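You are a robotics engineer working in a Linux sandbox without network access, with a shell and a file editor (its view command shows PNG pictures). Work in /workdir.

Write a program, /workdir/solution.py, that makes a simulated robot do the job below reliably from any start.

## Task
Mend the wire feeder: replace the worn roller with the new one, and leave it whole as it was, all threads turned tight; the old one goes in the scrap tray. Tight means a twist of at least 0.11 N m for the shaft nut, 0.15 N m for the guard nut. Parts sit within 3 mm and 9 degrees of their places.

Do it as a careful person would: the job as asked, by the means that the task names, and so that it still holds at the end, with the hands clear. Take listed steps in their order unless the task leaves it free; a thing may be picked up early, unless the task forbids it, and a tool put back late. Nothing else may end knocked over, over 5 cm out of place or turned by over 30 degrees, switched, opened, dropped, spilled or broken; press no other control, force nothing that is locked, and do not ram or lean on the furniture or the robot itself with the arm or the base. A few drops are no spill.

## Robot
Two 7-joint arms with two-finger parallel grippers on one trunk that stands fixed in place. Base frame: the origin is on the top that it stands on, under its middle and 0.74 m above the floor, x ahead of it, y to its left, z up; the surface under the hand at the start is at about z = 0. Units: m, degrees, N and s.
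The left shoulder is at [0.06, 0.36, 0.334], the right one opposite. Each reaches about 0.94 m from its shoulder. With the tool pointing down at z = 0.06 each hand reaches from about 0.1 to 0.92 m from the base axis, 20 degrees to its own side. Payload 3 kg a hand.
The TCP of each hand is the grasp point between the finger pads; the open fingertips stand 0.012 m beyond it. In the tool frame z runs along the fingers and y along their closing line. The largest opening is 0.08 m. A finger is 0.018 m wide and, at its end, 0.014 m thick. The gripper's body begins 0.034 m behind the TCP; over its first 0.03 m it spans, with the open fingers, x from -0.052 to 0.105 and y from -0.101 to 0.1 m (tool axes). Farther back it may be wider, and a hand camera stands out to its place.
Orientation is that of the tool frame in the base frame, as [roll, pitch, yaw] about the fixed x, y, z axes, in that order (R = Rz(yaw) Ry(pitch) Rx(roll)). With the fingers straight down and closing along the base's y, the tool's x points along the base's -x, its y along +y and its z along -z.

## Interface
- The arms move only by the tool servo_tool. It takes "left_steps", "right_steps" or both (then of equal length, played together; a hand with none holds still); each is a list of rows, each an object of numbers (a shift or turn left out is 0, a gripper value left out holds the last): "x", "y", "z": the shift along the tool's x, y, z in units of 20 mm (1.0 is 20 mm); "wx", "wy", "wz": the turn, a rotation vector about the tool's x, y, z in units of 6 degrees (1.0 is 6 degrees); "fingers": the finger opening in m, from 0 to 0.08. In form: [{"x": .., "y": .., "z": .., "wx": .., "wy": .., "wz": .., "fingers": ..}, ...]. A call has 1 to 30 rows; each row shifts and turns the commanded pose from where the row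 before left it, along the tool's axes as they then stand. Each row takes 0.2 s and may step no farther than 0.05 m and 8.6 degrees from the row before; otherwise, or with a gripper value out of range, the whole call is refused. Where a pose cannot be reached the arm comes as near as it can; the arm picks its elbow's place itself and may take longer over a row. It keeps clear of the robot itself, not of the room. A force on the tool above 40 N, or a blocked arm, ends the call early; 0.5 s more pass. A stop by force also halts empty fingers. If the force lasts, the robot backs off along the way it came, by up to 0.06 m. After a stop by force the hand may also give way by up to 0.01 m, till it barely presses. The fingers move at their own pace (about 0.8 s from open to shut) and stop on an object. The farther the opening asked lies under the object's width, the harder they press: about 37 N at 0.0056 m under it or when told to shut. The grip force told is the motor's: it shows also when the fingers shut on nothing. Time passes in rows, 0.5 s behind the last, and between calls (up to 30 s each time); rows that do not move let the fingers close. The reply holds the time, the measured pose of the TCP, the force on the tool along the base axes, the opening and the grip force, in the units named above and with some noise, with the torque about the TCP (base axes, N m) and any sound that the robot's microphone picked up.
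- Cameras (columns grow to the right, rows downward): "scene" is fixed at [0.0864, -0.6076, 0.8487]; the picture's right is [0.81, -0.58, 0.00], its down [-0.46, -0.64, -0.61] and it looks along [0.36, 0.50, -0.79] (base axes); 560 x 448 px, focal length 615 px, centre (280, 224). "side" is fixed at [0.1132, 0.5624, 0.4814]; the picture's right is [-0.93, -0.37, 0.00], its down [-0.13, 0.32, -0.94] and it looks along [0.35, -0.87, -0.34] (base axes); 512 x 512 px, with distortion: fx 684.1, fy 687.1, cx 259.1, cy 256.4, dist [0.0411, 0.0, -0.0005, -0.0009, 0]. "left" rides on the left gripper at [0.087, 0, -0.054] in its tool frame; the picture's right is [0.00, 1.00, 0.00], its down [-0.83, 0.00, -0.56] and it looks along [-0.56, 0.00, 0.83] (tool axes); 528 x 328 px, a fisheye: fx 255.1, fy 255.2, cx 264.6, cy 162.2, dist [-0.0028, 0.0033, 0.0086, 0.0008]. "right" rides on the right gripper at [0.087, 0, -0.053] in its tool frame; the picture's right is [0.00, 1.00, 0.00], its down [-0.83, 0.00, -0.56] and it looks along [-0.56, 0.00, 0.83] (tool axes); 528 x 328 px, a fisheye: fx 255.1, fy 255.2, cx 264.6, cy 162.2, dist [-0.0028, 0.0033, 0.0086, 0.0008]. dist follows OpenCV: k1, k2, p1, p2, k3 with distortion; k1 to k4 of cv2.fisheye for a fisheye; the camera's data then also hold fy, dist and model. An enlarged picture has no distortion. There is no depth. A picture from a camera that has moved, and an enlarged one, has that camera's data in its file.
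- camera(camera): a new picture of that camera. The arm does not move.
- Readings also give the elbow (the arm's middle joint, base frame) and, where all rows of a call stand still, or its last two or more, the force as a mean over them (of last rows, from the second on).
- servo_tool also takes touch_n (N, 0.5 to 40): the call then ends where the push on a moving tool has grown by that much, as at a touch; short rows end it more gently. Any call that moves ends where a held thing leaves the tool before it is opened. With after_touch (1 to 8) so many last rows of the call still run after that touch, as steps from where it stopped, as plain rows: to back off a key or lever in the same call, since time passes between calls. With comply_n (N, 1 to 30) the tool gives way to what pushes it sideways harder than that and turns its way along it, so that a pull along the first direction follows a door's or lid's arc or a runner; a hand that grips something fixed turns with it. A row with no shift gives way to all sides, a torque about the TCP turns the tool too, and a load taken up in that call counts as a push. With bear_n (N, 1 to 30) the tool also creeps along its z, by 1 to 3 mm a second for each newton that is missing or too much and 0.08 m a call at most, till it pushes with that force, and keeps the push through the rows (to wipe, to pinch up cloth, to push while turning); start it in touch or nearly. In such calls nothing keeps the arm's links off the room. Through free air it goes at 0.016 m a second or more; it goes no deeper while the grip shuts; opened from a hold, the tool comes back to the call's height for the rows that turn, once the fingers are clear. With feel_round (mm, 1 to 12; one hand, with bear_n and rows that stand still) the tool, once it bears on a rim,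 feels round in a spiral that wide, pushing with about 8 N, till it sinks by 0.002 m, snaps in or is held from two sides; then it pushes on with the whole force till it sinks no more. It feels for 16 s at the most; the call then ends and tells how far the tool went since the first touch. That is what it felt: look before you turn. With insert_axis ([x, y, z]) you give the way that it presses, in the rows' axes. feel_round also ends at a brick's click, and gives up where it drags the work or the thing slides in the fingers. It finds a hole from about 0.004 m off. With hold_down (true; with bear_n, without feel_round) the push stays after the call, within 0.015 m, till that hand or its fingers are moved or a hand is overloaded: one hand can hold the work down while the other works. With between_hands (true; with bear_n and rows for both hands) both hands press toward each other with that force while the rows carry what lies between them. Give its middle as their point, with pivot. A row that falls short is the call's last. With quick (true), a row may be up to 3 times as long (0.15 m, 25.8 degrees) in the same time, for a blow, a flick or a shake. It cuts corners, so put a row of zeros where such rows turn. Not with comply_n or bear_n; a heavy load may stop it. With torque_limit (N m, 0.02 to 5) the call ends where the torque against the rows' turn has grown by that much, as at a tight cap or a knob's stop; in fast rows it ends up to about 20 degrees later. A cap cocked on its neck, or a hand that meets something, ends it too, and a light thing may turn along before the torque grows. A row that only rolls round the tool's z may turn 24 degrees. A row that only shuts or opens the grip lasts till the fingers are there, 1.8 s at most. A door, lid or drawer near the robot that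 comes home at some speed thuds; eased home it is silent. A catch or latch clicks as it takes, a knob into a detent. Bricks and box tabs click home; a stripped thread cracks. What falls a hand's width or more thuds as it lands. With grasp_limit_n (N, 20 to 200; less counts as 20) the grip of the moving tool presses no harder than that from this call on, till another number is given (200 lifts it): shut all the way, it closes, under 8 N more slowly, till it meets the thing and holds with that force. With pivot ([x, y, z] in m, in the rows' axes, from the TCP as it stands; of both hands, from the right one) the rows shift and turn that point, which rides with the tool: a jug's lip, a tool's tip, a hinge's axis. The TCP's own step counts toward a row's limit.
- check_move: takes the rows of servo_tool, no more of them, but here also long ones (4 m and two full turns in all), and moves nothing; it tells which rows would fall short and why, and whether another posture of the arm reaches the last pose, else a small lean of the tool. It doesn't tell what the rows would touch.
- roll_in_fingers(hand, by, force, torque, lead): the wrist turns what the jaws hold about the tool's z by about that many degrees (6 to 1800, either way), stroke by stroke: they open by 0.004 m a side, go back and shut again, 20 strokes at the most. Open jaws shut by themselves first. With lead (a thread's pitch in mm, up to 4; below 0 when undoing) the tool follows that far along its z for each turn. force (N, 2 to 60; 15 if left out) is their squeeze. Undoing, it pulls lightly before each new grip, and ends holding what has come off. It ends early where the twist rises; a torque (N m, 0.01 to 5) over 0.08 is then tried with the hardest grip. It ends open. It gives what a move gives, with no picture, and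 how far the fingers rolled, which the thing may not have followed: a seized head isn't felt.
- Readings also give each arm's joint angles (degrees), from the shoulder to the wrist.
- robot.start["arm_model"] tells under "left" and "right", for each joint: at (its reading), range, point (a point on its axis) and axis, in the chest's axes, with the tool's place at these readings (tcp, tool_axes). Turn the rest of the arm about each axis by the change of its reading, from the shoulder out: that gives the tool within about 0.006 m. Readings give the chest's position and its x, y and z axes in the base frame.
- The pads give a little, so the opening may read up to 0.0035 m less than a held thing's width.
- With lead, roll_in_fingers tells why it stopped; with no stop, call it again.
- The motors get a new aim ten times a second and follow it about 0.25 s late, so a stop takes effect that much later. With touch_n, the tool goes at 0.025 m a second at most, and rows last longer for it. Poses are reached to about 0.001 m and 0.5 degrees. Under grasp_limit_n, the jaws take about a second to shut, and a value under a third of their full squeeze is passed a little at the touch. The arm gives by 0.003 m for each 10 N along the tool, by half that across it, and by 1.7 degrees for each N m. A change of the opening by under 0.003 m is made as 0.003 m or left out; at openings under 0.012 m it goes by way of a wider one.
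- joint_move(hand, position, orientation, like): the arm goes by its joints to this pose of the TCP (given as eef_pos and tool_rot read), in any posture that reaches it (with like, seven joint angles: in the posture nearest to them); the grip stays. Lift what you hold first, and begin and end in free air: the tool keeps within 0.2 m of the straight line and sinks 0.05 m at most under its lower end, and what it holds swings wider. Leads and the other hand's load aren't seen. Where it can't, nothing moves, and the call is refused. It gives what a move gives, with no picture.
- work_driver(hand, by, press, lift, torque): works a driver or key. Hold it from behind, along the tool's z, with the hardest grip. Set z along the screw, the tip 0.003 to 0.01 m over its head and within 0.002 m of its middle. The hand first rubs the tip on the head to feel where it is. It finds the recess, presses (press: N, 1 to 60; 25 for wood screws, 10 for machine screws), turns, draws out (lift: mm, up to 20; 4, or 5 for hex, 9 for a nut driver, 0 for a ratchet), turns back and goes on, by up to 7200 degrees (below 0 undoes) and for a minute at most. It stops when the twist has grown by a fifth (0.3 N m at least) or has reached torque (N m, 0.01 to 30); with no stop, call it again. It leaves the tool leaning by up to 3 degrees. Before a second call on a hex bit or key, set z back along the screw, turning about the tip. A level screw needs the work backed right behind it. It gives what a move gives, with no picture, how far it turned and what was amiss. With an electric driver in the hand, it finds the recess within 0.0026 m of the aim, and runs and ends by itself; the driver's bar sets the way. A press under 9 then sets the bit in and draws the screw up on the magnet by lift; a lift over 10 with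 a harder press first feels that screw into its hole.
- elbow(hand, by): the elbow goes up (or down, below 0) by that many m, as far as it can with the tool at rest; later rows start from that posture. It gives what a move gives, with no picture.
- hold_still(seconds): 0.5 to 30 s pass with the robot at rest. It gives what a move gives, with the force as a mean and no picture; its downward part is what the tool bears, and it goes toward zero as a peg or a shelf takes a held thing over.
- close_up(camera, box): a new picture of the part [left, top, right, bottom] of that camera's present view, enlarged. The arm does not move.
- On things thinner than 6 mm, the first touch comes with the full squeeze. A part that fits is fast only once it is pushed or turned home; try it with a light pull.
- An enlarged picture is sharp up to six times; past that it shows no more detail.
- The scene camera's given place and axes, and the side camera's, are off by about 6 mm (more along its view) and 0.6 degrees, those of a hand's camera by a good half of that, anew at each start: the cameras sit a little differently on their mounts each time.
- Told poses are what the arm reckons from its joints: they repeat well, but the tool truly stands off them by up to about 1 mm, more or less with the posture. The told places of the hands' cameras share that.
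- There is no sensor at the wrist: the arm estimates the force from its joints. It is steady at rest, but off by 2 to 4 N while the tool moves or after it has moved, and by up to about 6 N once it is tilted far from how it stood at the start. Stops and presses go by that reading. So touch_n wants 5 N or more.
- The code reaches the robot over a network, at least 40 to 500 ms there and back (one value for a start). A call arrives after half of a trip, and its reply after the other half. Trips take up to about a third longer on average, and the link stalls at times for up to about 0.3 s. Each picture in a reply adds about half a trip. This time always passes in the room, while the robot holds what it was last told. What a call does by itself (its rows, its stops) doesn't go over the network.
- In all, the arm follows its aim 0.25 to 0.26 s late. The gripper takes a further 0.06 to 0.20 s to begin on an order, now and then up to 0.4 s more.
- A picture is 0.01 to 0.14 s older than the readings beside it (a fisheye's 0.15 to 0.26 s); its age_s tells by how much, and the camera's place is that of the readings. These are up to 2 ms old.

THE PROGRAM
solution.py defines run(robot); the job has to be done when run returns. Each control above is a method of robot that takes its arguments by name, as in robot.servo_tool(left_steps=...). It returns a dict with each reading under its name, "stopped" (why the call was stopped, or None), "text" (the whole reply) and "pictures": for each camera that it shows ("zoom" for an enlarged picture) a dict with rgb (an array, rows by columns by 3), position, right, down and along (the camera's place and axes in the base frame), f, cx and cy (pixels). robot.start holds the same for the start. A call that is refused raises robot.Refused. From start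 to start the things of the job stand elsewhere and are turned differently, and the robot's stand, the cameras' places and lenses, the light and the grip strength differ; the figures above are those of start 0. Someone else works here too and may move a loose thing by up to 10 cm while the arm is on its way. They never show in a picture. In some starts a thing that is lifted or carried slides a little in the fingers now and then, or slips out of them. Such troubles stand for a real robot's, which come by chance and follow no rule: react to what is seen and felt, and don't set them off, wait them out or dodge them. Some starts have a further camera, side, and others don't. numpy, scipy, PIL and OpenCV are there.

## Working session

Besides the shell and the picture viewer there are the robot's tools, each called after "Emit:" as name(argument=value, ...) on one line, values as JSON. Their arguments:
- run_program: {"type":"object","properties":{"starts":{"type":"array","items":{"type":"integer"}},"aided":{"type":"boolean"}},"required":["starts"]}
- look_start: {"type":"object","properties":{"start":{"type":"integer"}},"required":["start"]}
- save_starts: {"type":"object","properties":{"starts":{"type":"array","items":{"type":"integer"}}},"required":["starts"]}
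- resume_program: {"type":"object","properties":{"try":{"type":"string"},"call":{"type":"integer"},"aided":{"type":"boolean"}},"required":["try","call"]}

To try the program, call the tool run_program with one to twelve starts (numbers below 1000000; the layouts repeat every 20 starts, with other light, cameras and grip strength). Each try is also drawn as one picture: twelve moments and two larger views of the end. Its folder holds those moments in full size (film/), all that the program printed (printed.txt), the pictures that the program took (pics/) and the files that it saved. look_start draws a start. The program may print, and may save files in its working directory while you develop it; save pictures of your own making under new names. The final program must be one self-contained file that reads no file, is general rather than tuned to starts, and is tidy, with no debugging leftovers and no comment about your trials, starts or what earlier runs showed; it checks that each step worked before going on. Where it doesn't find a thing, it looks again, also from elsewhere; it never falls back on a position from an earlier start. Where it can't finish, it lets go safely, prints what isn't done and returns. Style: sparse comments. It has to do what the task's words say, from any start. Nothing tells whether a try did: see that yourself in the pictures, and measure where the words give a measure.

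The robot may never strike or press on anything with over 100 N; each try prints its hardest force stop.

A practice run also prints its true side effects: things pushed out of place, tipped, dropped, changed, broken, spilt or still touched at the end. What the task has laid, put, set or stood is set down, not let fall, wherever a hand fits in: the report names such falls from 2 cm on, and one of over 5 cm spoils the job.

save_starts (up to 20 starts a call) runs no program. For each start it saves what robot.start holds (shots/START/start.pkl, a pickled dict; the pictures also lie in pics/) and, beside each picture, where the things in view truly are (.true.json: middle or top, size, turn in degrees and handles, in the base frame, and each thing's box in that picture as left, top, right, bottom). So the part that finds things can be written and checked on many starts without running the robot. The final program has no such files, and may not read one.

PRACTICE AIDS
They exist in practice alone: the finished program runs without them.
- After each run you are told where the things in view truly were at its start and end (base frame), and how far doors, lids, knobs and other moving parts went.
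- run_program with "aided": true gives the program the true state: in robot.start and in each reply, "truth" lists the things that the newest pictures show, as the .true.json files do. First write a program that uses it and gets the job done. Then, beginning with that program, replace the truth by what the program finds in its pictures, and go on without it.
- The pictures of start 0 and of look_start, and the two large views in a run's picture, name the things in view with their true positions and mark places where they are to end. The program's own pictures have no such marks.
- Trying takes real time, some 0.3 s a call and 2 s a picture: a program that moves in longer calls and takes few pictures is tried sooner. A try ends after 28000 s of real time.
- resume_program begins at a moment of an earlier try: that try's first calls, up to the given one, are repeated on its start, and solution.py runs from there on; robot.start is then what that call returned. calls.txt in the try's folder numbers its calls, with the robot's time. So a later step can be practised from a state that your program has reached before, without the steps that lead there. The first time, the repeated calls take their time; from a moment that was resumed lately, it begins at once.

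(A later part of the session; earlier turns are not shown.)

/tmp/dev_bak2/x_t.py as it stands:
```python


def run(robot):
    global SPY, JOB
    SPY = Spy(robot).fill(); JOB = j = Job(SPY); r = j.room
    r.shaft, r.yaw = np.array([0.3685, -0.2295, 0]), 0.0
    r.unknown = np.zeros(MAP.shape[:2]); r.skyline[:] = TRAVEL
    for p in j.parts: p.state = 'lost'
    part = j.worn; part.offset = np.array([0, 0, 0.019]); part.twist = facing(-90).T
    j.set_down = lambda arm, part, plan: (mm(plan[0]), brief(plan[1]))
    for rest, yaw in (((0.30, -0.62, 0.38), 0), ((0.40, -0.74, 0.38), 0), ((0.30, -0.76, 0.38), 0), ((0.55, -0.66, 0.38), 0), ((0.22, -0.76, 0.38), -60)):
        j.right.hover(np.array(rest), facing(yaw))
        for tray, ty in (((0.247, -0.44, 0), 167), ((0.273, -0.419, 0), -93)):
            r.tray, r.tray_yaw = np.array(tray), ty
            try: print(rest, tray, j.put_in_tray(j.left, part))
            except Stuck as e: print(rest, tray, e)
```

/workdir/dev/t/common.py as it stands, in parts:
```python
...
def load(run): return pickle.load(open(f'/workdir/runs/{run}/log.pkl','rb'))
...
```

```bash
cd /workdir; cat dev/c_find.py; cat dev/z_dbg.py dev/y_drop.py dev/mk.sh dev/lg.sh
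```

```text
def yellow(rgb):
    red, blue, _ = tones(rgb)
    return ramp(-blue, 0.3, 0.6) * ramp(red, 0.62, 0.45) * ramp(red, -0.1, 0.05)


def green(rgb):
    return ramp(-tones(rgb)[0], 0.15, 0.35)


def crimson(rgb):
    red, blue, _ = tones(rgb)
    return ramp(red + blue, 0.3, 0.7) * ramp(red, 0.2, 0.5)


def rust(rgb):
    red, blue, _ = tones(rgb)
    return ramp(red, 0.15, 0.35) * ramp(blue, -0.7, -0.5)


def black(rgb):
    """Dark, or slate blue where it mirrors the light."""
    red, blue, light = tones(rgb)
    dark = ramp(light + 0.5 * np.maximum(np.abs(red), -blue), 0.48, 0.28)
    return np.maximum(dark, ramp(blue, 0.05, 0.13) * ramp(light, 1.15, 0.95))


def steel(rgb):
    red, blue, light = tones(rgb)
    return ramp(blue, 0.04, 0.12) * ramp(light, 0.42, 0.62)


def grey(rgb):
    red, blue, _ = tones(rgb)
    return ramp(np.maximum(np.abs(red), -blue), 0.3, 0.15)


def blend(views, points, tone, unseen=0.0):
    total, count = 0.0, 0
    for view in views:
        rgb, seen = view.sample(points)
        total, count = total + tone(rgb) * seen, count + seen
    return np.where(count > 0, total / np.maximum(count, 1), unseen).astype(np.float32)


def share(mask):
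    return (mask / max(mask.sum(), 1)).astype(np.float32)


def best_match(image, points, stencils, allowed=1.0):
    """Score, place and key of the best among (key, stencil) pairs."""
    best = (-np.inf, None, None)
    for key, stencil in stencils:
        score = cv2.filter2D(image, -1, stencil, borderType=cv2.BORDER_CONSTANT) * allowed
        cell = np.unravel_index(score.argmax(), score.shape)
        if score[cell] > best[0]:
            best = (float(score[cell]), points[cell], key)
    return best


def find_feeder(views):
    """Score, foot of the shaft and heading of the feeder, roughly."""
    points, local = grid(WORK, 0.42, 0.004, DECK), grid((0, 0), 0.2, 0.004, 0)

    def stencil(yaw):
        q = local @ turn('z', yaw)
        box, deck = slab(q, *CASE), slab(q, *PLATE)
        spool = np.linalg.norm(q[..., :2] - SPOOL, axis=-1)
        frame = (box < 0) & (deck > 0) & (spool > 0.055)
        return share(frame) - 0.5 * share(deck < 0) - 0.25 * share(spool < 0.035) - 0.25 * share((box > 0) & (box < 0.025))

    image = blend(views, points, yellow)
    yaw = best_match(image, points, ((a, stencil(a)) for a in range(-180, 180, 6)))[2]
    score, p, yaw = best_match(image, points, ((a, stencil(a)) for a in range(yaw - 5, yaw + 6)))
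    return score, at(p, 0), yaw


def fit_deck(views, shaft, yaw, fix):
    """Fits the feeder's place and the camera's mount to the deck's edges; gives the share that fits."""
    centre, half = np.array(PLATE[0]), np.array(PLATE[1])
    normals = np.repeat([[1, 0], [-1, 0], [0, 1], [0, -1]], 24, axis=0)
    along = np.tile(np.linspace(-0.9, 0.9, 24), 4)[:, None] * normals[:, ::-1]
    rim = np.c_[centre + half * (normals + along), np.full(96, DECK)]
    normals = np.c_[normals, np.zeros(96)]
    x = np.r_[shaft[:2], np.radians(yaw), fix]
    pose = lambda x: (at(x, 0), turn('z', np.degrees(x[2])))

    def misses(x):
        p, R = pose(x)
        out = []
        for view, rays, used in sights:
            view.mount(x[3:])
            d = rays @ view.R.T
            hit = view.p + d * ((DECK - view.p[2]) / d[:, 2:])
            out.append((((hit - p) @ R - rim[used]) * normals[used]).sum(1))
        return np.concatenate(out)

    for reach, noise in ((0.011, 0.004), (0.008, 0.002), (0.005, 0.0007), (0.003, 0.0003)):
        p, R = pose(x)
        sights = []
        for view in views:
            view.mount(x[3:])
            found, step = view.trace(p + rim @ R.T, normals @ R.T, reach, lambda c: c[..., 1] - c[..., 2] / 1.17)
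            used = step > 0.04
            sights.append((view, ((found - view.p) @ view.R)[used], used))
        soften = lambda e: np.sign(e) * np.sqrt(np.log1p(e * e))
        prior = [0.003] * 3 + [0.006] * 3
        x = least_squares(lambda x: np.r_[0.5 * soften(misses(x) / noise), x[3:] / prior], x, x_scale=0.001).x
    return (np.abs(misses(x)) < 0.001).sum() / (96 * len(views)), at(x, 0), np.degrees(x[2]), x[3:]


def find_tray(views, near, span):
    points, local = grid(near, span + 0.08, 0.002, 0.022), grid((0, 0), 0.09, 0.002, 0)

    def stencil(yaw):
        d = slab(local, (0, 0), TRAY, yaw)
        return share(d < 0) - 0.5 * share((d > 0) & (d < 0.015))

    score, p, yaw = best_match(blend(views, points, green, 0.3), points, ((a, stencil(a)) for a in range(0, 180, 4)))
    return score, at(p, 0), yaw


def table_map(views):
    """Which cells of the map show bare table in at least one of the views."""
    bare = np.zeros(MAP.shape[:2], np.uint8)
    for view in views:
        rgb, seen = view.sample(MAP)
        red, blue, light = tones(cv2.GaussianBlur(rgb, (0, 0), 1.0))
        plain = seen & (np.abs(red) < 0.07) & (blue < 0.07) & (blue > -0.12) & (light > 0.45)
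        bare |= cv2.morphologyEx(plain.astype(np.uint8), cv2.MORPH_OPEN, np.ones((5, 5), np.uint8))
    _, labels, stats, _ = cv2.connectedComponentsWithStats(bare, connectivity=4)
    return labels == 1 + stats[1:, cv2.CC_STAT_AREA].argmax()


def change_map(before, after):
    """How thickly new edges lie in each cell of the map."""
    points, total, count = MAP + UP * 0.012, 0.0, 0
    for old, new in zip(before, after):
        fresh = np.hypot(*new.slopes) > 25 + 1.4 * cv2.dilate(np.hypot(*old.slopes), np.ones((5, 5)))
        fresh = cv2.GaussianBlur(np.float32(fresh), (0, 0), 2)
        seen = new.sample(points)[1]
        total, count = total + seen * cv2.remap(fresh, np.float32(new.project(points)), None, cv2.INTER_LINEAR), count + seen
    return cv2.GaussianBlur(total / np.maximum(count, 1) ** 0.7, (0, 0), 1.8)


def shadow(view, solids, centre, half, res):
    """Which cells of a level grid the solids cover, as the view sees them."""
    n = round(half / res)
    mask = np.zeros((2 * n + 1, 2 * n + 1), np.uint8)
    for solid in solids:
        q = view.p + (solid - view.p) * ((centre[2] - view.p[2]) / (solid[:, 2:] - view.p[2]))
        corners = np.round(((q - centre)[:, 1::-1] / res + n) * 16).astype(np.int32)
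        cv2.fillConvexPoly(mask, cv2.convexHull(corners), 1, shift=4)
    return mask > 0


def match_outline(view, part, near, span, turns, res, allowed=None):
    """Score, foot and turn of the upright part where its colour fills its outline best."""
    centre = near + UP * part.height / 2
    half = part.reach + 0.006
    points = grid(centre, span + half, res, centre[2])

    def stencil(R):
        mask = shadow(view, [near + solid @ R.T for solid in part.opaque], centre, half, res)
        return share(mask) - share(~mask & (distance_transform_edt(~mask) * res < 0.003))

    allowed = (apart(points, near) <= span) & (True if allowed is None else allowed(points))
    image = blend([view], points, part.tone, 0.4)
    score, p, R = best_match(image, points, ((R, stencil(R)) for R in turns), allowed)
    return score, at(p, near[2]), R


def match_square(view, top, span):
    """Contrast, middle and heading of a roller's square hole."""
    points, local = grid(top, span + 0.012, 0.0002, top[2]), grid((0, 0), 0.011, 0.0002, 0)

    def stencil(yaw):
        d = slab(local, (0, 0), (0.0045, 0.0045), yaw)
        return share((d < 0) & (d > -0.0025)) - share((d > 0) & (d < 0.0025))

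    image = blend([view], points, lambda rgb: -np.log(rgb.mean(-1) + 0.1))
    level = np.median(image[apart(points, top) < 0.015])
    image = ramp(image - level, 0.1, 0.45).astype(np.float32)
    allowed = apart(points, top) <= span
    yaw = best_match(image, points, ((a, stencil(a)) for a in range(0, 90, 6)), allowed)[2]
    return best_match(image, points, ((a, stencil(a)) for a in range(yaw - 5, yaw + 6)), allowed)


def fit_pose(views, part, near, span, relief):
    """Score, foot and turn of the part, lying any way round, where its edges fit those in the views best."""
    rng = np.random.default_rng(0)
    middle = UP * part.height / 2
    corners = np.concatenate([s if len(s) == 8 else s.reshape(-1, 2, 3)[::3].reshape(-1, 3) for s in part.solids]) - middle
    body, size = np.r_[corners, corners / 2], np.linalg.norm(corners, axis=1).max()
    ground = grid(near, span + size + 0.02, 0.001, 0)
    heights = relief(ground)

    def score(c, R, slack):
        fit = np.mean([1 - np.minimum(view.misses(part, c - R @ middle, R) / slack, 1) ** 2 for view in views], axis=(0, 2))
        points = c[:, None] + body @ R.transpose(0, 2, 1)
        sunk = on_map(heights, points, ground[0, 0], 0.001) - points[..., 2]
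        afloat = ramp(-sunk.max(1), 0.002, 0.006) * (c[:, 2] < DECK)
        return fit - 1.5 * ramp(sunk, 0.001, slack + 0.004).mean(1) - 0.2 * afloat

    n = int(60000 * max(1.0, span / 0.02) ** 1.6)
    c, R = near + rng.uniform(-span, span, (n, 3)), Rotation.from_quat(rng.normal(size=(n, 4))).as_matrix()
    R[::8] = turn('z', rng.uniform(0, 360, (len(R[::8]), 1)))
    floor = np.minimum(on_map(heights, c, ground[0, 0], 0.001), DECK)
    c[:, 2] = floor - (R[:, 2] @ corners.T).min(1) + np.maximum(0, rng.uniform(-1, 1, n)) * (0.01 + 1.2 * floor)
    for slack, n in ((0.005, 3000), (0.004, 1500), (0.003, 600), (0.002, 200), (0.0013, 80), (0.001, 30)):
        s = np.concatenate([score(c[i:i + 3000], R[i:i + 3000], slack) for i in range(0, len(c), 3000)])
        best = np.argsort(-s)[:n]
        c, R, s = c[best], R[best], s[best]
        for _ in range(12 if n > 500 else 40):
            shift, swing = slack * rng.uniform(0.1, 0.6, (n, 1)) * rng.normal(size=(2, n, 3))
            c2, R2 = c + shift, Rotation.from_rotvec(1.5 * swing / size).as_matrix() @ R
            s2 = score(c2, R2, slack)
            gain = s2 > s
            c[gain], R[gain], s[gain] = c2[gain], R2[gain], s2[gain]
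    k = s.argmax()
    return s[k], c[k] - R[k] @ middle, R[k]


# ---- development logging
import pickle, traceback, time as _time
_f = open('log.txt', 'w')
LOG, TRUTH, NOW, DEPTH = [], {}, [0.0], [0]
TRUE_NAME = {'guard': 'roller guard', 'yoke': 'pressure yoke', 'collar': 'shaft collar'}
np.set_printoptions(precision=4, suppress=True, linewidth=250)
def P(*a): print('%6.1f' % NOW[0], ' ' * DEPTH[0], *a, file=_f, flush=True)
def mm(v): return (np.asarray(v) * 1000).round(1)
class Spy:
    def __init__(self, robot): self._r = robot; self.start = robot.start; self.Refused = robot.Refused; self.n = 0; self.upd(robot.start)
    def fill(self):
        for side in ('left', 'right'): self.start['pictures'].setdefault(side, dict(f=255.1, cx=264.6, cy=162.2, rgb=np.zeros((328, 528, 3))))
        return self
    def upd(self, r):
        NOW[0] = r.get('time', NOW[0])
        for t in r.get('truth') or []:
            t['c'] = np.array(t.get('centre', t.get('top'))); t['t'] = NOW[0]; TRUTH[t['name']] = t
    def __getattr__(self, name):
        def call(**kw):
            self.n += 1
            r = getattr(self._r, name)(**kw); self.upd(r)
            if name == 'check_move':
                if 'short' in r['text']: P('   no reach:', r['text'][29:110])
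            elif r.get('stopped') and ('as much as was asked' not in r['stopped']): P('   #%d' % self.n, name, 'STOP', r['stopped'][:150])
            return r
        return call
def tr(part):
    t = TRUTH.get(TRUE_NAME.get(part.name, part.name))
    return 'true %s y%s t%s' % (mm(t['c']).astype(int), t['yaw'], t.get('tilt')) if t else 'true ?'
def brief(a):
    if isinstance(a, Part): return a.name
    if isinstance(a, Arm): return a.side[0].upper()
    if isinstance(a, np.ndarray): return 'y%.0f/p%.0f' % (heading(a), pitch_of(a)) if a.ndim == 2 else str(mm(a))
    if isinstance(a, tuple): return '(' + ' '.join(map(brief, a)) + ')'
    if isinstance(a, list): return '[%d]' % len(a)
    if isinstance(a, float): return '%.4f' % a
    return str(a)
def spy(cls, name, enter=False):
    f = getattr(cls, name)
    def g(self, *a, **k):
        if enter: P('>', name, *map(brief, a), '#%d' % SPY.n)
        DEPTH[0] += 1
        try: r = f(self, *a, **k)
        finally: DEPTH[0] -= 1
        arm = next((x for x in (self, *a) if isinstance(x, Arm)), None); part = next((x for x in a if isinstance(x, Part)), None)
        if not enter or r is not None:
            P(name, *([] if enter else map(brief, a)), '->', brief(r), *(['| tcp', mm(arm.p), 'F', arm.force, 'w', arm.width] if arm and name not in ('choose', 'inspect') else []), *(['| est', mm(part.p), '%.0f t%.0f %s' % (heading(part.R), tilt_of(part.R), part.state), tr(part)] if part and part.p is not None and name != 'choose' else []))
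        return r
    setattr(cls, name, g)
for n in ('remove', 'fit', 'search', 'pick', 'slide_on', 'unscrew', 'screw_down', 'scrap', 'park', 'locate', 'drag', 'prop_up'): spy(Job, n, True)
for n in ('measure_feeder', 'inspect', 'choose', 'close_on', 'set_down', 'twist_of', 'height_of', 'still_there', 'draw_up', 'find_tray_again'): spy(Job, n)
spy(Arm, 'creep'); spy(Arm, 'swing_to'); spy(Arm, 'carry')
_look = Arm.look
def look(self, *a):
    v = _look(self, *a)
    pic = dict(v.pic); pic['rgb'] = cv2.imencode('.jpg', pic['rgb'], [1, 95])[1]
    LOG.append(dict(t=NOW[0], n=SPY.n, pic=pic, R=self.R.copy(), p=self.p.copy(), w=self.width, fix=self.fix.copy(), white=np.ones(3) if self.white is None else self.white.copy(), side=self.side, args=a, truth={k: dict(t) for k, t in TRUTH.items()}))
    return v
Arm.look = look
_roll = Arm.roll
def roll(self, by, first=0.0):
    z = self.p[2]; _roll(self, by, first)
    if abs(by) > 100 and self.width < 0.027: P('roll %d dz %.1f' % (by, (self.p[2] - z) * 1e3), mm(self.p), 'F', self.force, 'Tz', self.torque[2], 'w', self.width, self.q.round().astype(int), *[tr(p) for p in (JOB.guard_nut, JOB.shaft_nut) if apart(JOB.room.on_feeder(p.seat), self.p) < 0.01])
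Arm.roll = roll
_cl = Arm.check_load
def check_load(self):
    try: _cl(self)
    except Slipped as e: P('SLIP', e.args[0].name, mm(e.args[0].p)); print('slip', e.args[0].name, 'z%d' % (e.args[0].p[2] * 1e3), end='; '); raise
Arm.check_load = check_load
_fp = fit_pose
def fit_pose(views, part, near, span, relief):
    s, p, R = r = _fp(views, part, near, span, relief)
    P('fit_pose %d views %.2f' % (len(views), s), mm(p + R[:, 2] * part.height / 2), 't%.0f' % tilt_of(R), tr(part)); return r
_se = Job.search
def search(self, part):
    first = part.p is None; _se(self, part)
    if not first: print('found', part.name, mm(part.p - self.room.shaft).astype(int), 't%.0f' % tilt_of(part.R), end='; ')
Job.search = search
_run, _init, _work = run, Job.__init__, Job.work
def init(self, robot):
    global JOB
    JOB = self; _init(self, robot)
def work(self):
    try: _work(self)
    except Exception: P(traceback.format_exc()); raise
Job.__init__, Job.work = init, work
def run(robot):
    global SPY
    SPY = Spy(robot).fill()
    try: _run(SPY)
    except Exception as e:
        P(traceback.format_exc()); print('CRASH', repr(e), end='')
    finally:
        P('end', mm(JOB.room.shaft) if JOB.room.shaft is not None else None, JOB.room.yaw); pickle.dump(LOG, open('log.pkl', 'wb'))


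# ---- development: injected drops
FUSE = dict(t=None, z=None, part=None, left=4, p=0.3, only=None, rng=None)
_servo = Arm.servo
def servo(self, rows, **how):
    F = FUSE
    if F['rng'] is None: F['rng'] = np.random.default_rng(int(SPY.start['pictures']['scene']['rgb'].sum()) if 'scene' in SPY.start['pictures'] else 0)
    if not self.load:
        if F['part'] == self.side: F['part'] = None
    elif F['part'] != self.side and 'z' in rows[-1] and 'x' in rows[-1]:
        F['part'], F['z'] = self.side, self.p[2]
        ok = F['left'] > 0 and (F['only'] is None or self.load.name in F['only']) and F['rng'].random() < F['p']
        F['t'] = F['rng'].uniform(0.3, 4.5) if ok else None
    if self.load and F['t'] is not None and F['part'] == self.side and 'bear_n' not in how:
        z = self.p[2]
        for k, r in enumerate(rows):
            z += self.R[2] @ [r.get(a, 0) * 0.02 for a in 'xyz']
            if z > F['z'] + 0.012: F['z'] = -1
            if F['z'] < 0: F['t'] -= 0.2
            if F['t'] < 0:
                F['t'] = None; F['left'] -= 1
                rows = [dict(r) for r in rows[:k + 2]]
                rows[k]['fingers'] = min(0.08, self.width + 0.004)
                self.read(self.robot.servo_tool(**{self.side + '_steps': rows}))
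                self.sync(); P('INJECT', self.load.name, mm(self.p)); print('inj', end=' ')
                return _servo(self, [{'fingers': 0.0}], grasp_limit_n=GRIP)
        if F['z'] < 0: F['t'] -= 0.6
    return _servo(self, rows, **how)
Arm.servo = servo
cd /workdir/dev; cat a_head.py b_view.py c_find.py d_part.py e_arm.py f_room.py g_job.py > ../solution.py
for k in "$@"; do cat $k.py >> ../solution.py; done
python3 -m pyflakes ../solution.py 2>/dev/null | grep -v redefin; python3 -m py_compile ../solution.py
# usage: lg.sh run from_pattern [n]
sed -n "/$2/,\$p" /workdir/runs/$1/log.txt | grep -v "roll -\?[0-9]\|close_on L .* nut -> True\|^ *File\|^    [a-z]\|\^^\|Traceback" | sed 's/  */ /g; s/\[ /[/g; s/ \]/]/g' | cut -c1-${4:-170} | head -${3:-40}
```

```bash
cd /workdir; bash dev/lg.sh 050_start403 "remove yoke" 40 200; echo ......; bash dev/lg.sh 050_start403 "fit yoke" 40 200
```

```text
 193.7 > remove yoke #105
 193.7 > pick L yoke #105
 193.7 choose L [104] yoke -> ([395.7 -130.2 79.9] y180/p-12 0.0800)
 199.5 still_there L yoke -> True | tcp [396.5 -129.8 139.7] F [-1.4 -0.2 -0.6] w 0.0798 | est [394.4 -130.2 45.] -0 t0 seated true [395 -130 60] y-90.0 t0
 204.5 creep 0.0799 -> False | tcp [395.6 -130. 79.9] F [0.5 1.7 0.8] w 0.0798
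 206.3 close_on L yoke -> True | tcp [395.6 -130. 80.1] F [0.7 1.4 1.] w 0.0694 | est [394.4 -130.2 45.] -0 t0 held true [395 -130 60] y-90.0 t0
 210.9 creep 0.1081 -> False | tcp [395.7 -130.3 107.8] F [2.5 -0.2 -2.2] w 0.0694
 210.9 draw_up L yoke -> None | tcp [395.7 -130.3 107.8] F [2.5 -0.2 -2.2] w 0.0694 | est [394.4 -130.2 45.] -0 t0 held true [395 -130 88] y-90.0 t0
 210.9 pick -> True | tcp [395.7 -130.3 107.8] F [2.5 -0.2 -2.2] w 0.0694 | est [394.4 -130.2 45.] -0 t0 held true [395 -130 88] y-90.0 t0
 210.9 > prop_up L yoke #114
 210.9 choose L [14] yoke -> ([296. -87.5 35.1] y-0/p-12 0.0800)
 214.8 carry [260.9 -129.2 0.] y180/p-12 -> True | tcp [260. -129.5 73.] F [0.8 -1.5 0.] w 0.0694
 220.6 carry [260.9 -129.2 0.] y-0/p-12 -> True | tcp [260. -129.6 90.1] F [-1.5 0.3 0.1] w 0.0694
 222.6 carry [296. -87.5 35.1] y-0/p-12 -> True | tcp [295.3 -87.7 81.1] F [-0.6 1.2 -1.2] w 0.0694
 225.4 creep 0.0471 -> False | tcp [296. -87. 47.5] F [0. -0.5 0.3] w 0.0694
 230.9 creep 0.0271 -> True | tcp [295.8 -87.4 35.] F [0.8 1.9 -0.5] w 0.0694
 235.6 creep 0.0326 -> True | tcp [297.8 -87.5 35.2] F [-0.9 1.8 0.1] w 0.0694
 238.8 set_down L yoke ([296. -87.5 35.1] y-0/p-12 0.0800) [8. -0.1 0.] -> True | tcp [296.9 -86.7 169.8] F [-2.7 0.3 -1.3] w 0.0799 | est [298.9 -87.4 0.1] 180 t0 loose true [300 -87 15] y90.0 t0
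 238.8 prop_up -> True | tcp [296.9 -86.7 169.8] F [-2.7 0.3 -1.3] w 0.0799 | est [298.9 -87.4 0.1] 180 t0 loose true [300 -87 15] y90.0 t0
 238.8 > remove shaft nut #127
 238.8 > unscrew L shaft nut #127
 248.5 creep 0.0920 -> False | tcp [367.8 -129.9 92.6] F [-0.7 2.8 1.4] w 0.0346
 340.1 creep 0.1063 -> False | tcp [367.7 -130.1 106.5] F [0.7 0.5 -2.1] w 0.0225
 340.1 draw_up L shaft nut -> None | tcp [367.7 -130.1 106.5] F [0.7 0.5 -2.1] w 0.0225 | est [367.4 -130. 79.] -0 t0 held true [368 -129 96] y137.0 t0
 340.1 > park L shaft nut #179
 340.1 choose L [192] shaft nut -> ([170. -129.7 19.3] y-75/p0 0.0346)
 344.6 carry [170. -129.7 19.3] y-75/p0 -> True | tcp [169.8 -129.6 51.8] F [0.3 -0.3 -1.2] w 0.0225
 347.2 creep 0.0313 -> False | tcp [169.5 -130. 30.9] F [-0.1 1.7 -1.5] w 0.0225
 352.4 creep 0.0113 -> True | tcp [169.7 -129.9 19.2] F [2.1 0.7 0.2] w 0.0225
 355.8 set_down L shaft nut ([170. -129.7 19.3] y-75/p0 0.0346) -> True | tcp [169.7 -129.1 169.1] F [2. 1. 0.4] w 0.0346 | est [169.8 -130.2 0.] 147 t0 loose true [171 -130 9] y45.0 t0
 355.8 > remove collar #187
 362.7 swing_to [379.8 -74.6 220.] y-76/p0 -> True | tcp [379.9 -74.8 220.5] F [0.1 1. -0.3] w 0.0346
 367.9 creep 0.0785 -> False | tcp [367.4 -129.9 78.8] F [0. 1.4 1.1] w 0.0266
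 369.2 close_on L collar -> True | tcp [367.4 -129.9 78.9] F [0. 1.2 1.] w 0.0151 | est [367.4 -130. 65.] -0 t0 held true [368 -130 69] y-90.0 t0
 373.2 creep 0.1009 -> False | tcp [367.1 -129.6 101.2] F [-1.3 1.2 2.1] w 0.0151
 373.2 draw_up L collar -> None | tcp [367.1 -129.6 101.2] F [-1.3 1.2 2.1] w 0.0151 | est [367.4 -130. 65.] -0 t0 held true [368 -130 91] y-90.0 t0
 373.2 > park L collar #198
 373.2 choose L [192] collar -> ([313.9 150.1 13.9] y-60/p-0 0.0268)
 380.1 carry [313.9 150.1 13.9] y-60/p-0 -> True | tcp [312.7 149.6 46.5] F [-1.5 1.1 0.3] w 0.0151
 382.8 creep 0.0259 -> False | tcp [313.7 150.2 26.1] F [1.6 1.1 0.3] w 0.0148
......
 651.4 > fit yoke #368
 651.4 > pick L yoke #368
 651.4 choose L [104] yoke -> ([297.7 -87.5 35.] y-0/p-12 0.0800)
 657.8 still_there L yoke -> True | tcp [297.6 -88.3 94.5] F [-0.7 -1.3 0.7] w 0.0799 | est [298.9 -87.4 0.1] 180 t0 loose true [300 -87 15] y90.0 t0
 662.0 creep 0.0350 -> False | tcp [297.7 -88.1 35.3] F [-1.7 0.3 0.5] w 0.0799
 663.9 close_on L yoke -> True | tcp [297.8 -88.1 35.1] F [-1.6 0.3 0.7] w 0.0694 | est [298.9 -87.4 0.1] 180 t0 held true [300 -88 15] y90.0 t0
 663.9 pick -> True | tcp [297.8 -88.1 35.1] F [-1.6 0.3 0.7] w 0.0694 | est [298.9 -87.4 0.1] 180 t0 held true [300 -88 15] y90.0 t0
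 663.9 > slide_on L yoke #375
 663.9 choose L [1] yoke -> ([395.6 -130.2 80.] y179/p-12 0.0780)
 666.6 carry [260.9 -129.2 0.] y-0/p-12 -> True | tcp [261. -130. 73.4] F [-0.2 0.1 -0.3] w 0.0694
 680.0 swing_to [260.9 -129.2 220.] y179/p-12 -> True | tcp [261. -129.1 219.6] F [-0.6 -2.2 -0.3] w 0.0694
 681.1 carry [260.9 -129.2 0.] y179/p-12 -> True | tcp [260.8 -129.2 169.9] F [-0.3 1.6 -0.2] w 0.0694
 685.0 carry [396.6 -130.2 112.] y179/p-12 -> True | tcp [396.9 -130.7 126.6] F [-0.8 0.4 1.8] w 0.0694
 688.2 creep 0.1010 -> False | tcp [396.8 -130.5 100.9] F [0. 0.4 -0.9] w 0.0694
 691.9 creep 0.0760 -> True | tcp [396. -130.5 96.6] F [2.5 -0.6 1.3] w 0.0694
 696.8 #391 servo_tool STOP stopped in row 5 (left hand): it sank and bears again, or is held from two sides; the commanded pose is now the measured one
 696.8 slide_on -> True | tcp [395.9 -130.4 80.] F [-0.3 0.9 2.7] w 0.0694 | est [298.9 -87.4 0.1] 180 t0 held true [395 -130 60] y-90.0 t0
 703.5 creep 0.0980 -> False | tcp [394.7 -130.4 98.2] F [-1.4 0. -1.] w 0.0
 706.9 creep 0.0830 -> True | tcp [394.4 -130.8 87.7] F [-0.3 -0.5 2.] w 0.0
 708.7 height_of L yoke -> -0.0003 | tcp [394. -130.5 170.3] F [0.3 -0.8 -0.4] w 0.0 | est [394.4 -130.2 45.] -0 t0 seated true [395 -130 60] y-90.0 t0
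 708.7 > fit guard #398
 708.7 > pick L guard #398
 708.7 choose L [52] guard -> ([225.6 -1.8 21.] y-91/p0 0.0273)
 713.3 inspect L guard [225.6 -1.8 0.] 0.0120 -> True | est [226.4 -1.4 0.] -3 t0 loose true [226 -2 11] y-90.0 t0
 717.1 still_there L guard -> True | tcp [226.2 -1.8 58.9] F [-1. 0.1 1.4] w 0.027 | est [226.4 -1.4 0.] -3 t0 loose true [226 -2 11] y-90.0 t0
 720.1 creep 0.0210 -> False | tcp [226.6 -1.9 21.2] F [0. -0.1 0.8] w 0.027
 721.2 close_on L guard -> True | tcp [226.6 -1.9 21.3] F [0.1 -0.6 1.5] w 0.0133 | est [226.4 -1.4 0.] -3 t0 held true [227 -2 11] y-90.0 t0
 721.2 pick -> True | tcp [226.6 -1.9 21.3] F [0.1 -0.6 1.5] w 0.0133 | est [226.4 -1.4 0.] -3 t0 held true [227 -2 11] y-90.0 t0
 721.2 > slide_on L guard #407
 726.2 carry [367.5 -130.5 140.3] y-90/p0 -> True | tcp [367.9 -131. 140.3] F [-0.8 1.3 -1.1] w 0.0133
 733.6 creep 0.1123 -> True | tcp [367.5 -130.5 116.4] F [-0.5 0.3 -1.2] w 0.0133
 733.6 slide_on -> True | tcp [367.5 -130.5 116.4] F [-0.5 0.3 -1.2] w 0.0133 | est [226.4 -1.4 0.] -3 t0 held true [368 -130 106] y-90.0 t0
 738.1 creep 0.1390 -> False | tcp [367.3 -130.6 139.2] F [-1.9 0.7 0.5] w 0.0
 741.7 creep 0.1240 -> True | tcp [367. -130.7 129.] F [-0.6 -0.9 2.1] w 0.0
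 743.0 height_of L guard -> 0.0000 | tcp [367. -130. 170.4] F [-2.4 -0.2 0.2] w 0.0 | est [367.4 -130. 95.] -0 t0 seated true [368 -130 106] y-90.0 t0
 743.0 > fit guard nut #419
 743.0 > pick L guard nut #419
 743.0 choose L [1560] guard nut -> ([226.2 -106.2 19.8] y-88/p0 0.0375)
 746.0 inspect L guard nut [226.2 -106.2 0.] 0.0120 -> True | est [226.6 -106.2 0.] 0 t0 loose true [227 -106 10] y134.0 t0
 749.4 still_there L guard nut -> True | tcp [226.5 -106.4 57.7] F [-0.9 0.4 -2.4] w 0.0379 | est [226.6 -106.2 0.] 0 t0 loose true [227 -106 10] y134.0 t0
```

```bash
cd /workdir; bash dev/lg.sh 050_start401 "remove yoke" 40 200; echo ......; bash dev/lg.sh 050_start401 "fit yoke" 70 200
```

```text
 204.6 > remove yoke #104
 204.6 > pick L yoke #104
 204.6 choose L [104] yoke -> ([346.7 -229.4 79.9] y-180/p-12 0.0800)
 213.3 still_there L yoke -> True | tcp [346.2 -228.9 140.7] F [0. -0.1 -0.7] w 0.0799 | est [345.5 -229.4 45.] 0 t0 seated true [345 -230 60] y-90.0 t0
 218.8 creep 0.0799 -> False | tcp [346.6 -229.3 79.2] F [-1.3 -0.4 -0.9] w 0.0799
 220.9 close_on L yoke -> True | tcp [346.6 -229.3 79.5] F [-1.2 -0.6 -0.7] w 0.0694 | est [345.5 -229.4 45.] 0 t0 held true [345 -230 60] y-90.0 t0
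 225.6 creep 0.1075 -> False | tcp [347.1 -229.6 107.] F [0. 0.2 -1.1] w 0.0694
 225.6 draw_up L yoke -> None | tcp [347.1 -229.6 107.] F [0. 0.2 -1.1] w 0.0694 | est [345.5 -229.4 45.] 0 t0 held true [345 -230 88] y-90.0 t0
 225.6 pick -> True | tcp [347.1 -229.6 107.] F [0. 0.2 -1.1] w 0.0694 | est [345.5 -229.4 45.] 0 t0 held true [345 -230 88] y-90.0 t0
 225.6 > prop_up L yoke #113
 225.6 choose L [18] yoke -> ([246.5 -170. 34.5] y0/p-12 0.0800)
 229.9 carry [212. -230.2 0.] y-180/p-12 -> True | tcp [212.2 -230.2 71.5] F [0.4 -0.5 -0.1] w 0.0694
 236.9 swing_to [212. -230.2 220.] y0/p-12 -> False | tcp [212.4 -230. 169.4] F [0.1 -0.8 -0.6] w 0.0694
 236.9 carry [212. -230.2 0.] y0/p-12 -> False | tcp [212.4 -230. 169.4] F [0.1 -0.8 -0.6] w 0.0694
 236.9 prop_up -> False | tcp [212.4 -230. 169.4] F [0.1 -0.8 -0.6] w 0.0694 | est [345.5 -229.4 45.] 0 t0 held true [212 -231 150] y28.0 t0
 236.9 > park L yoke #119
 236.9 choose L [32] yoke -> ([177.9 -13.3 22.3] y90/p46 0.0800)
 254.5 swing_to [177.9 -13.3 220.] y90/p46 -> True | tcp [178.8 -14.7 221.] F [-0.6 -0.2 -1.5] w 0.0694
 255.5 carry [177.9 -13.3 22.3] y90/p46 -> False | tcp [178.7 -14.7 220.9] F [-0.4 -0.2 -1.5] w 0.0694
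 255.5 set_down L yoke ([177.9 -13.3 22.3] y90/p46 0.0800) -> False | tcp [178.7 -14.7 220.9] F [-0.4 -0.2 -1.5] w 0.0694 | est [345.5 -229.4 45.] 0 t0 held true [178 -31 210] y180.0 t58
 255.5 no reach: ow 3, 4 (row 3: joint 6 at its end (1 is at the shoulder); short by 0.092 m and 0
 255.5 no reach: ow 3, 4 (row 3: joint 4, 6, 7 at its end (1 is at the shoulder); short by 0.063 m
 255.5 no reach: ow 2, 3, 4 (row 2: joint 4, 6 at its end (1 is at the shoulder); short by 0.018 m
 255.5 no reach: ow 3, 4 (row 3: the arm would meet the robot's body; short by 0.093 m and 0.0 deg
 255.5 choose L [30] yoke -> None
 255.5 no reach: ow 2, 3, 4, 5, 6, 7, 8, 9, 10, 11 (row 2: joint 4, 6 at its end (1 is at the shou
 255.5 no reach: ow 3, 4 (row 3: joint 6 at its end (1 is at the shoulder); short by 0.008 m and 0
 255.5 no reach: ow 4 (row 4: joint 6, 7 at its end (1 is at the shoulder); short by 0.063 m and 1
 255.5 no reach: ow 2, 3, 4 (row 2: the arm would meet the robot's body; short by 0.005 m and 3.0 
 255.5 no reach: ow 4 (row 4: joint 6, 7 at its end (1 is at the shoulder); short by 0.025 m and 1
 255.5 no reach: ow 2, 3, 4, 5, 6 (row 2: the arm would meet the robot's body; short by 0.022 m an
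 255.5 no reach: ow 4 (row 4: joint 6, 7 at its end (1 is at the shoulder); short by 0.07 m and 0.
 255.5 no reach: ow 2, 3, 4, 5, 6, 7, 8, 9, 10, 11 (row 2: joint 4, 6 at its end (1 is at the shou
 255.5 no reach: ow 2, 3, 4, 5, 6, 7, 8, 9, 10, 11 (row 2: joint 4, 6 at its end (1 is at the shou
 255.5 no reach: ow 2, 3, 4, 5, 6, 7, 8 (row 2: joint 4, 6 at its end (1 is at the shoulder); shor
 255.5 choose L [32] yoke -> None
 255.5 no reach: ow 3, 4 (row 3: joint 1 at its end (1 is at the shoulder); short by 0.003 m and 0
 255.5 no reach: ow 2, 3, 4, 5, 6, 7, 8, 9, 10, 11 (row 2: joint 4, 6 at its end (1 is at the shou
 255.5 no reach: ow 4 (row 4: joint 1 at its end (1 is at the shoulder); short by 0.09 m and 0.0 d
 255.5 no reach: ow 3 (row 3: joint 1 at its end (1 is at the shoulder); short by 0.08 m and 0.0 d
......
 762.5 > fit yoke #450
 762.5 > pick L yoke #450
 762.5 choose L [104] yoke -> ([183.5 -26.3 22.5] y0/p29 0.0800)
 769.7 still_there L yoke -> True | tcp [183.8 -27. 82.3] F [1. 0.5 0.3] w 0.0799 | est [155.7 -25.9 2.3] -180 t59 loose true [170 -26 10] y90.0 t58
 774.3 creep 0.0225 -> False | tcp [183.9 -25.3 22.8] F [-1.6 -1. -0.1] w 0.0799
 776.0 close_on L yoke -> True | tcp [183.9 -25.2 22.9] F [-1.6 -0.5 -0.1] w 0.0696 | est [155.7 -25.9 2.3] -180 t59 held true [169 -25 10] y91.0 t58
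 776.0 pick -> True | tcp [183.9 -25.2 22.9] F [-1.6 -0.5 -0.1] w 0.0696 | est [155.7 -25.9 2.3] -180 t59 held true [169 -25 10] y91.0 t58
 776.0 > slide_on L yoke #457
 776.0 choose L [1] yoke -> ([348.6 -229.3 79.7] y-180/p-30 0.0780)
 781.3 carry [212. -230.2 0.] y0/p29 -> True | tcp [211.5 -231. 55.2] F [-1.1 0.7 0.5] w 0.0696
 788.5 swing_to [212. -230.2 220.] y-180/p-30 -> False | tcp [211.6 -230.3 170.1] F [-0.2 0. -0.3] w 0.0696
 788.5 carry [212. -230.2 0.] y-180/p-30 -> False | tcp [211.6 -230.3 170.1] F [-0.2 0. -0.3] w 0.0696
 791.0 swing_to [349.6 -229.3 220.] y-180/p-30 -> False | tcp [212.2 -230.8 169.6] F [0.1 -0.1 0.] w 0.0696
 791.0 carry [349.6 -229.3 111.7] y-180/p-30 -> False | tcp [212.2 -230.8 169.6] F [0.1 -0.1 0.] w 0.0696
 791.0 slide_on -> False | tcp [212.2 -230.8 169.6] F [0.1 -0.1 0.] w 0.0696 | est [155.7 -25.9 2.3] -180 t59 held true [207 -223 152] y29.0 t39
 791.0 > park L yoke #466
 791.0 no reach: ow 2, 3, 4, 5, 6 (row 2: the arm would meet the other arm; short by 0.036 m and 3
 791.0 no reach: ow 2, 3, 4, 5, 6, 7 (row 2: the arm would meet the other arm; short by 0.041 m an
 791.0 choose L [32] yoke -> ([181.8 -169.7 24.1] y0/p28 0.0800)
 799.8 swing_to [181.8 -169.7 220.] y0/p28 -> True | tcp [182.1 -168.9 220.] F [-0.3 0.4 -0.7] w 0.0696
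 801.0 carry [181.8 -169.7 24.1] y0/p28 -> True | tcp [181.7 -169.8 169.6] F [-1.4 1.2 0.7] w 0.0696
 805.0 creep 0.0361 -> False | tcp [181.5 -169.9 36.3] F [-0.4 -0.7 -0.6] w 0.0696
 810.4 creep 0.0161 -> True | tcp [181.8 -170. 23.9] F [-1.5 0.1 0.6] w 0.0696
 814.0 > search yoke #480
 814.0 > locate yoke [154. -170.2 2.8] 0.0407 #480
 827.6 no reach: ow 4, 5, 6 (row 4: the arm would meet the other arm; short by 0.001 m and 6.0 deg
 837.7 swing_to [194. -170.2 220.] y-180/p0 -> True | tcp [194.2 -170. 219.9] F [-1.2 1.2 -0.3] w 0.0794
 840.2 fit_pose 3 views 0.68 [168.7 -169.7 8.9] t57 true [168 -170 10] y91.0 t58
 840.2 locate -> (0.2202 [155.8 -169.8 0.3] y-179/p123) | est [154. -170.2 2.8] -180 t58 lost true [168 -170 10] y91.0 t58
 840.2 set_down L yoke ([181.8 -169.7 24.1] y0/p28 0.0800) -> True | tcp [193.3 -170.5 170.] F [-0.5 1.8 -0.6] w 0.0794 | est [155.8 -169.8 0.3] -179 t57 loose true [168 -170 10] y91.0 t58
 852.3 > pick L yoke #499
 852.3 choose L [96] yoke -> ([183.2 -169.8 21.4] y1/p33 0.0800)
 862.6 still_there L yoke -> True | tcp [182.4 -172.3 81.5] F [-0.9 -0.3 1.] w 0.0794 | est [155.8 -169.8 0.3] -179 t57 loose true [168 -170 10] y91.0 t58
 867.4 creep 0.0214 -> False | tcp [182.6 -170.6 21.1] F [-0.5 -0.6 0.1] w 0.0794
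 869.1 close_on L yoke -> True | tcp [182.2 -170.6 21.3] F [-0.9 -0.4 0.6] w 0.0696 | est [155.8 -169.8 0.3] -179 t57 held true [168 -171 10] y91.0 t58
 869.1 pick -> True | tcp [182.2 -170.6 21.3] F [-0.9 -0.4 0.6] w 0.0696 | est [155.8 -169.8 0.3] -179 t57 held true [168 -171 10] y91.0 t58
 869.1 > slide_on L yoke #506
 869.1 choose L [1] yoke -> ([348.5 -229.4 78.6] y-180/p-24 0.0780)
 871.9 carry [212. -230.2 0.] y1/p33 -> True | tcp [211.8 -230.4 55.8] F [0.6 1.3 -0.7] w 0.0696
 879.5 swing_to [212. -230.2 220.] y-180/p-24 -> False | tcp [210.9 -230.8 170.2] F [-1.4 -0.3 -0.6] w 0.0696
 879.5 carry [212. -230.2 0.] y-180/p-24 -> False | tcp [210.9 -230.8 170.2] F [-1.4 -0.3 -0.6] w 0.0696
 882.0 swing_to [349.5 -229.4 220.] y-180/p-24 -> False | tcp [211.9 -231.1 170.1] F [-0.7 -0.9 -0.7] w 0.0696
 882.0 carry [349.5 -229.4 110.6] y-180/p-24 -> False | tcp [211.9 -231.1 170.1] F [-0.7 -0.9 -0.7] w 0.0696
 882.0 slide_on -> False | tcp [211.9 -231.1 170.1] F [-0.7 -0.9 -0.7] w 0.0696 | est [155.8 -169.8 0.3] -179 t57 held true [207 -224 155] y26.0 t38
 882.0 > park L yoke #515
 882.0 no reach: ow 2, 3, 4, 5, 6, 7, 8 (row 2: the arm would meet the other arm; short by 0.036 m
 882.0 no reach: ow 2, 3, 4, 5, 6, 7, 8 (row 2: the arm would meet the other arm; short by 0.04 m 
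 882.0 choose L [32] yoke -> ([180.9 -169.9 23.4] y0/p34 0.0800)
 891.1 swing_to [180.9 -169.9 220.] y0/p34 -> True | tcp [180.9 -169.5 218.8] F [-1.6 0.4 0.4] w 0.0696
 892.3 carry [180.9 -169.9 23.4] y0/p34 -> True | tcp [181.2 -170.3 170.2] F [-0.5 -0.3 -1.2] w 0.0696
 896.4 creep 0.0354 -> False | tcp [180.5 -170. 34.5] F [-0.3 -0.9 0.3] w 0.0696
 902.0 creep 0.0154 -> True | tcp [181.3 -170.2 21.9] F [-1.5 -0.5 0.9] w 0.0696
 905.7 > search yoke #529
 905.7 > locate yoke [154.3 -170.3 1.7] 0.0407 #529
 919.4 no reach: ow 4, 5, 6 (row 4: the arm would meet the other arm; short by 0.001 m and 6.0 deg
 919.4 no reach: ow 4, 5, 6 (row 4: the arm would meet the other arm; short by 0.009 m and 24.0 de
 930.1 swing_to [194.3 -170.3 220.] y-180/p0 -> True | tcp [194.1 -170.9 219.5] F [-1.8 -0.3 -1.3] w 0.0797
 932.6 fit_pose 3 views 0.68 [167.9 -169.9 8.2] t56 true [168 -170 10] y90.0 t58
 932.6 locate -> (0.2226 [155.1 -169.8 -0.4] y-180/p124) | est [154.3 -170.3 1.7] -180 t58 lost true [168 -170 10] y90.0 t58
 932.6 set_down L yoke ([180.9 -169.9 23.4] y0/p34 0.0800) -> True | tcp [194.3 -169.9 170.5] F [-1.1 0.6 1.5] w 0.0797 | est [155.1 -169.8 -0.4] -180 t56 loose true [168 -170 10] y90.0 t58
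 945.8 > pick L yoke #549
 945.8 choose L [96] yoke -> ([182.4 -170.2 20.8] y0/p32 0.0800)
 955.9 still_there L yoke -> True | tcp [181.5 -172.1 81.] F [-1.2 0.4 0.5] w 0.0797 | est [155.1 -169.8 -0.4] -180 t56 loose true [168 -170 10] y90.0 t58
 960.7 creep 0.0208 -> False | tcp [181.6 -170.9 20.1] F [-1. 0.4 0.9] w 0.0797
 962.7 close_on L yoke -> True | tcp [181.6 -171.1 20.3] F [-0.9 0.3 0.9] w 0.0696 | est [155.1 -169.8 -0.4] -180 t56 held true [168 -171 10] y90.0 t58
 962.7 pick -> True | tcp [181.6 -171.1 20.3] F [-0.9 0.3 0.9] w 0.0696 | est [155.1 -169.8 -0.4] -180 t56 held true [168 -171 10] y90.0 t58
 962.7 > slide_on L yoke #556
 962.7 choose L [1] yoke -> ([348. -229.4 78.6] y-180/p-24 0.0780)
 965.5 carry [212. -230.2 0.] y0/p32 -> True | tcp [211.9 -230. 54.2] F [-2.4 1.1 1.1] w 0.0696
 972.9 swing_to [212. -230.2 220.] y-180/p-24 -> False | tcp [211.8 -230.3 169.9] F [-1.8 0.9 -0.9] w 0.0696
```

View /workdir/start0/pics/000_scene.png

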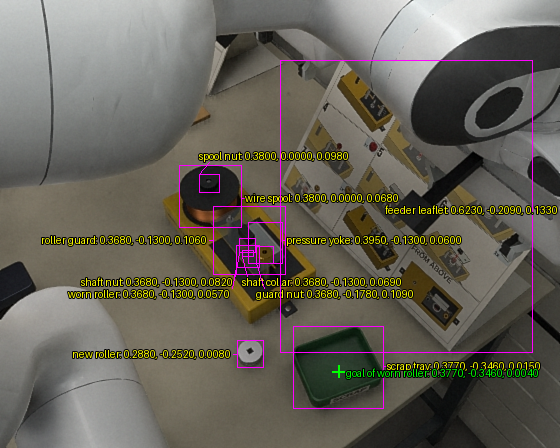

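```bash
cd /workdir; ls dev/t; ls runs/050_start401 runs/050_start401/film; cat dev/t/gmap.py | head -40
```

```text
a.txt
b.txt
carry.py
cases.py
chg.py
common.py
gmap.py
loc.py
loc2.py
loc3.py
neg.py
rooms.pkl
rooms.py
spots.py
v1.py
v2.py
v3.py
v4.py
v5.py
v6.py
v7.py
runs/050_start401:
calls.txt
film
film.png
log.pkl
log.txt
pics
printed.txt
solution.py

runs/050_start401/film:
00_0s.png
01_46s.png
02_87s.png
03_141s.png
04_226s.png
05_363s.png
06_504s.png
07_697s.png
08_859s.png
09_1060s.png
10_1240s.png
11_1519s.png
import sys, pickle; sys.path.insert(0, '/workdir')
import numpy as np, importlib.util
src = ''.join(open('/workdir/dev/%s.py' % n).read() for n in 'a_head b_view c_find d_part e_arm f_room g_job'.split())
exec(src)
from multiprocessing import Pool
class Fake:
    Refused = Exception
    start = pickle.load(open('/workdir/shots/0/start.pkl', 'rb'))
    def check_move(self, **k): return {'text': ''}
def make(shaft=(0.368, -0.13, 0)):
    j = Job(Fake()); r = j.room
    r.shaft, r.yaw, r.tray, r.tray_yaw = np.array(shaft), 0.0, np.array([0.4, -0.4, 0]), 0.0
    r.unknown = np.zeros(MAP.shape[:2]); r.table = np.ones(MAP.shape[:2])
    return j
def one(a):
    name, how, x, y = a
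    j = make(); r = j.room
    k = [p.name for p in j.parts].index(name); part = j.parts[k]
    for i, p in enumerate(j.parts[:-1]):
        j.seated(p)
        if i <= k: p.state = 'lost'
    rng = np.random.default_rng(x * 1000 + y + 100000)
    R = turn('z', rng.uniform(0, 360)) @ turn('x', how)
    c = r.shaft + [x / 1e3, y / 1e3, 0]
    foot = at(c - R[:, 2] * part.height / 2, DECK + part.lift(R))
    pts = foot + part.wires[0] @ R.T
    if (r.relief(pts, part, 0.0) > pts[:, 2] + 0.001).any(): return '#'
    part.lay(foot, R)
    if j.choose(j.left, j.grasps(part), part): return '.'
    if j.choose(j.left, j.drags(part), part): return 'd'
    return 'X'
if __name__ == '__main__':
    cases = [c.split(':') for c in sys.argv[1:]]
    xs, ys = range(-45, 70, 9), range(-70, 85, 13)
    with Pool(2) as pool:
        maps = [np.array(pool.map(one, [(n.replace('_', ' '), int(h), x, y) for y in ys for x in xs])).reshape(len(ys), -1) for n, h in cases]
    print('   '.join('%-13s' % ':'.join(c) for c in cases))
    for i in range(len(ys))[::-1]: print('   '.join(''.join(m[i]) for m in maps), ys[i])
    print('   '.join('%-13s' % ('%.2f %.2f' % ((m == 'X').sum() / (m != '#').sum(), (m == 'd').sum() / (m != '#').sum())) for m in maps))
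```

```bash
cd /workdir; sed -n 374,386p runs/050_start403/calls.txt | cut -c1-250; grep "roll " runs/050_start403/log.txt | sed 's/  */ /g' | sed -n '1,4p;14,17p' | cut -c1-200
```

```text
374 663.9 s servo_tool
375 664.0 s check_move
376 666.6 s servo_tool
377 672.4 s servo_tool
378 674.0 s servo_tool
379 674.8 s servo_tool
380 676.1 s servo_tool
381 679.1 s joint_move
382 680.0 s servo_tool
383 681.1 s servo_tool
384 685.0 s servo_tool
385 685.9 s servo_tool
386 688.2 s servo_tool
 64.4 roll -239 dz 0.5 [ 367.7 -178.3 119.3] F [ 0.8 -1.2 -6. ] Tz 0.15 w 0.0241 [ 81 31 -22 111 17 41 64] true [ 368 -178 109] y150.0 t0
 73.8 roll -239 dz 0.9 [ 367.6 -178.1 120.2] F [ 1.7 0.2 -6.5] Tz 0.05 w 0.0241 [ 79 30 -20 112 15 40 65] true [ 368 -178 110] y30.0 t0
 83.1 roll -239 dz 0.7 [ 367.8 -178.2 120.9] F [ 3.9 -1.8 -7.1] Tz 0.07 w 0.0241 [ 78 30 -18 111 14 41 66] true [ 368 -178 110] y-91.0 t0
 92.2 roll -239 dz 0.7 [ 367.8 -178.1 121.8] F [ 1.5 -1.1 -6. ] Tz 0.03 w 0.0241 [ 76 30 -16 112 12 40 67] true [ 368 -178 111] y149.0 t0
 280.9 roll -240 dz 0.7 [ 367. -130.6 95.4] F [ 3. -1.1 -5.6] Tz 0.03 w 0.0225 [114 47 -58 117 55 49 40] true [ 368 -130 85] y137.0 t0
 290.4 roll -240 dz 1.0 [ 366.9 -130.5 95.3] F [ 2.5 -1.2 -10. ] Tz 0.02 w 0.0225 [114 47 -58 117 54 49 41] true [ 368 -130 86] y17.0 t0
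 299.9 roll -240 dz 0.9 [ 367.3 -130.5 96.2] F [ 4.1 -2.6 -8.8] Tz -0.03 w 0.0225 [114 46 -58 117 54 49 41] true [ 368 -130 86] y-103.0 t0
 309.4 roll -240 dz 1.0 [ 367. -130.6 97.5] F [ 4. -0.4 -9.4] Tz -0.06 w 0.0225 [114 46 -58 117 54 49 41] true [ 368 -130 87] y137.0 t0
```

```bash
cd /workdir; cat dev/x_t.py; python3 - <<'E'
import pickle
s=pickle.load(open('shots/0/start.pkl','rb'))
print(s['arm_model']['left']['range'])
E
grep -n "q\b" dev/z_dbg.py | head
```

```text
def run(robot):
    global SPY, JOB
    SPY = Spy(robot).fill(); JOB = Job(SPY); A = JOB.left
    SPY.camera(camera='left')
    name = min(('roller guard', 'shaft collar'), key=lambda n: abs(TRUTH[n]['c'][0] - 0.3) + 2 * TRUTH[n]['c'][2] if n in TRUTH else 9)
    for way, n in (((-1, 0, 0), 4), ((0, -1, 0), 4), ((-0.7, 0.7, 0), 6)):
        t = TRUTH[name]; c = t['c'].copy(); top = 2 * c[2]
        R = facing(0)
        A.go(at(A.p, 0.17)); A.go(at(c, 0.17), R, fingers=0.0)
        A.creep(top + 0.012 + 0.008, step=0.004, touch=8); A.creep(top + 0.004, step=0.001)
        z = A.p[2]
        A.go(A.aim_p + 0.04 * np.array(way), R, step=0.003, bear_n=n)
        F = A.force; e = A.p.copy(); A.sync()
        A.go(at(A.p, 0.17), step=0.02); SPY.camera(camera='left')
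        print(name, 'from', mm(c), 'tilt', t['tilt'], 'touch z', mm(z), 'end', mm(e), F, '->', mm(TRUTH[name]['c']), TRUTH[name]['tilt'], TRUTH[name]['yaw'])
[[-164.0, 164.0], [-99.0, 99.0], [-164.0, 164.0], [6.0, 174.0], [-164.0, 164.0], [-33.0, 179.0], [-209.0, 119.0]]
65:    if abs(by) > 100 and self.width < 0.027: P('roll %d dz %.1f' % (by, (self.p[2] - z) * 1e3), mm(self.p), 'F', self.force, 'Tz', self.torque[2], 'w', self.width, self.q.round().astype(int), *[tr(p) for p in (JOB.guard_nut, JOB.shaft_nut) if apart(JOB.room.on_feeder(p.seat), self.p) < 0.01])
```

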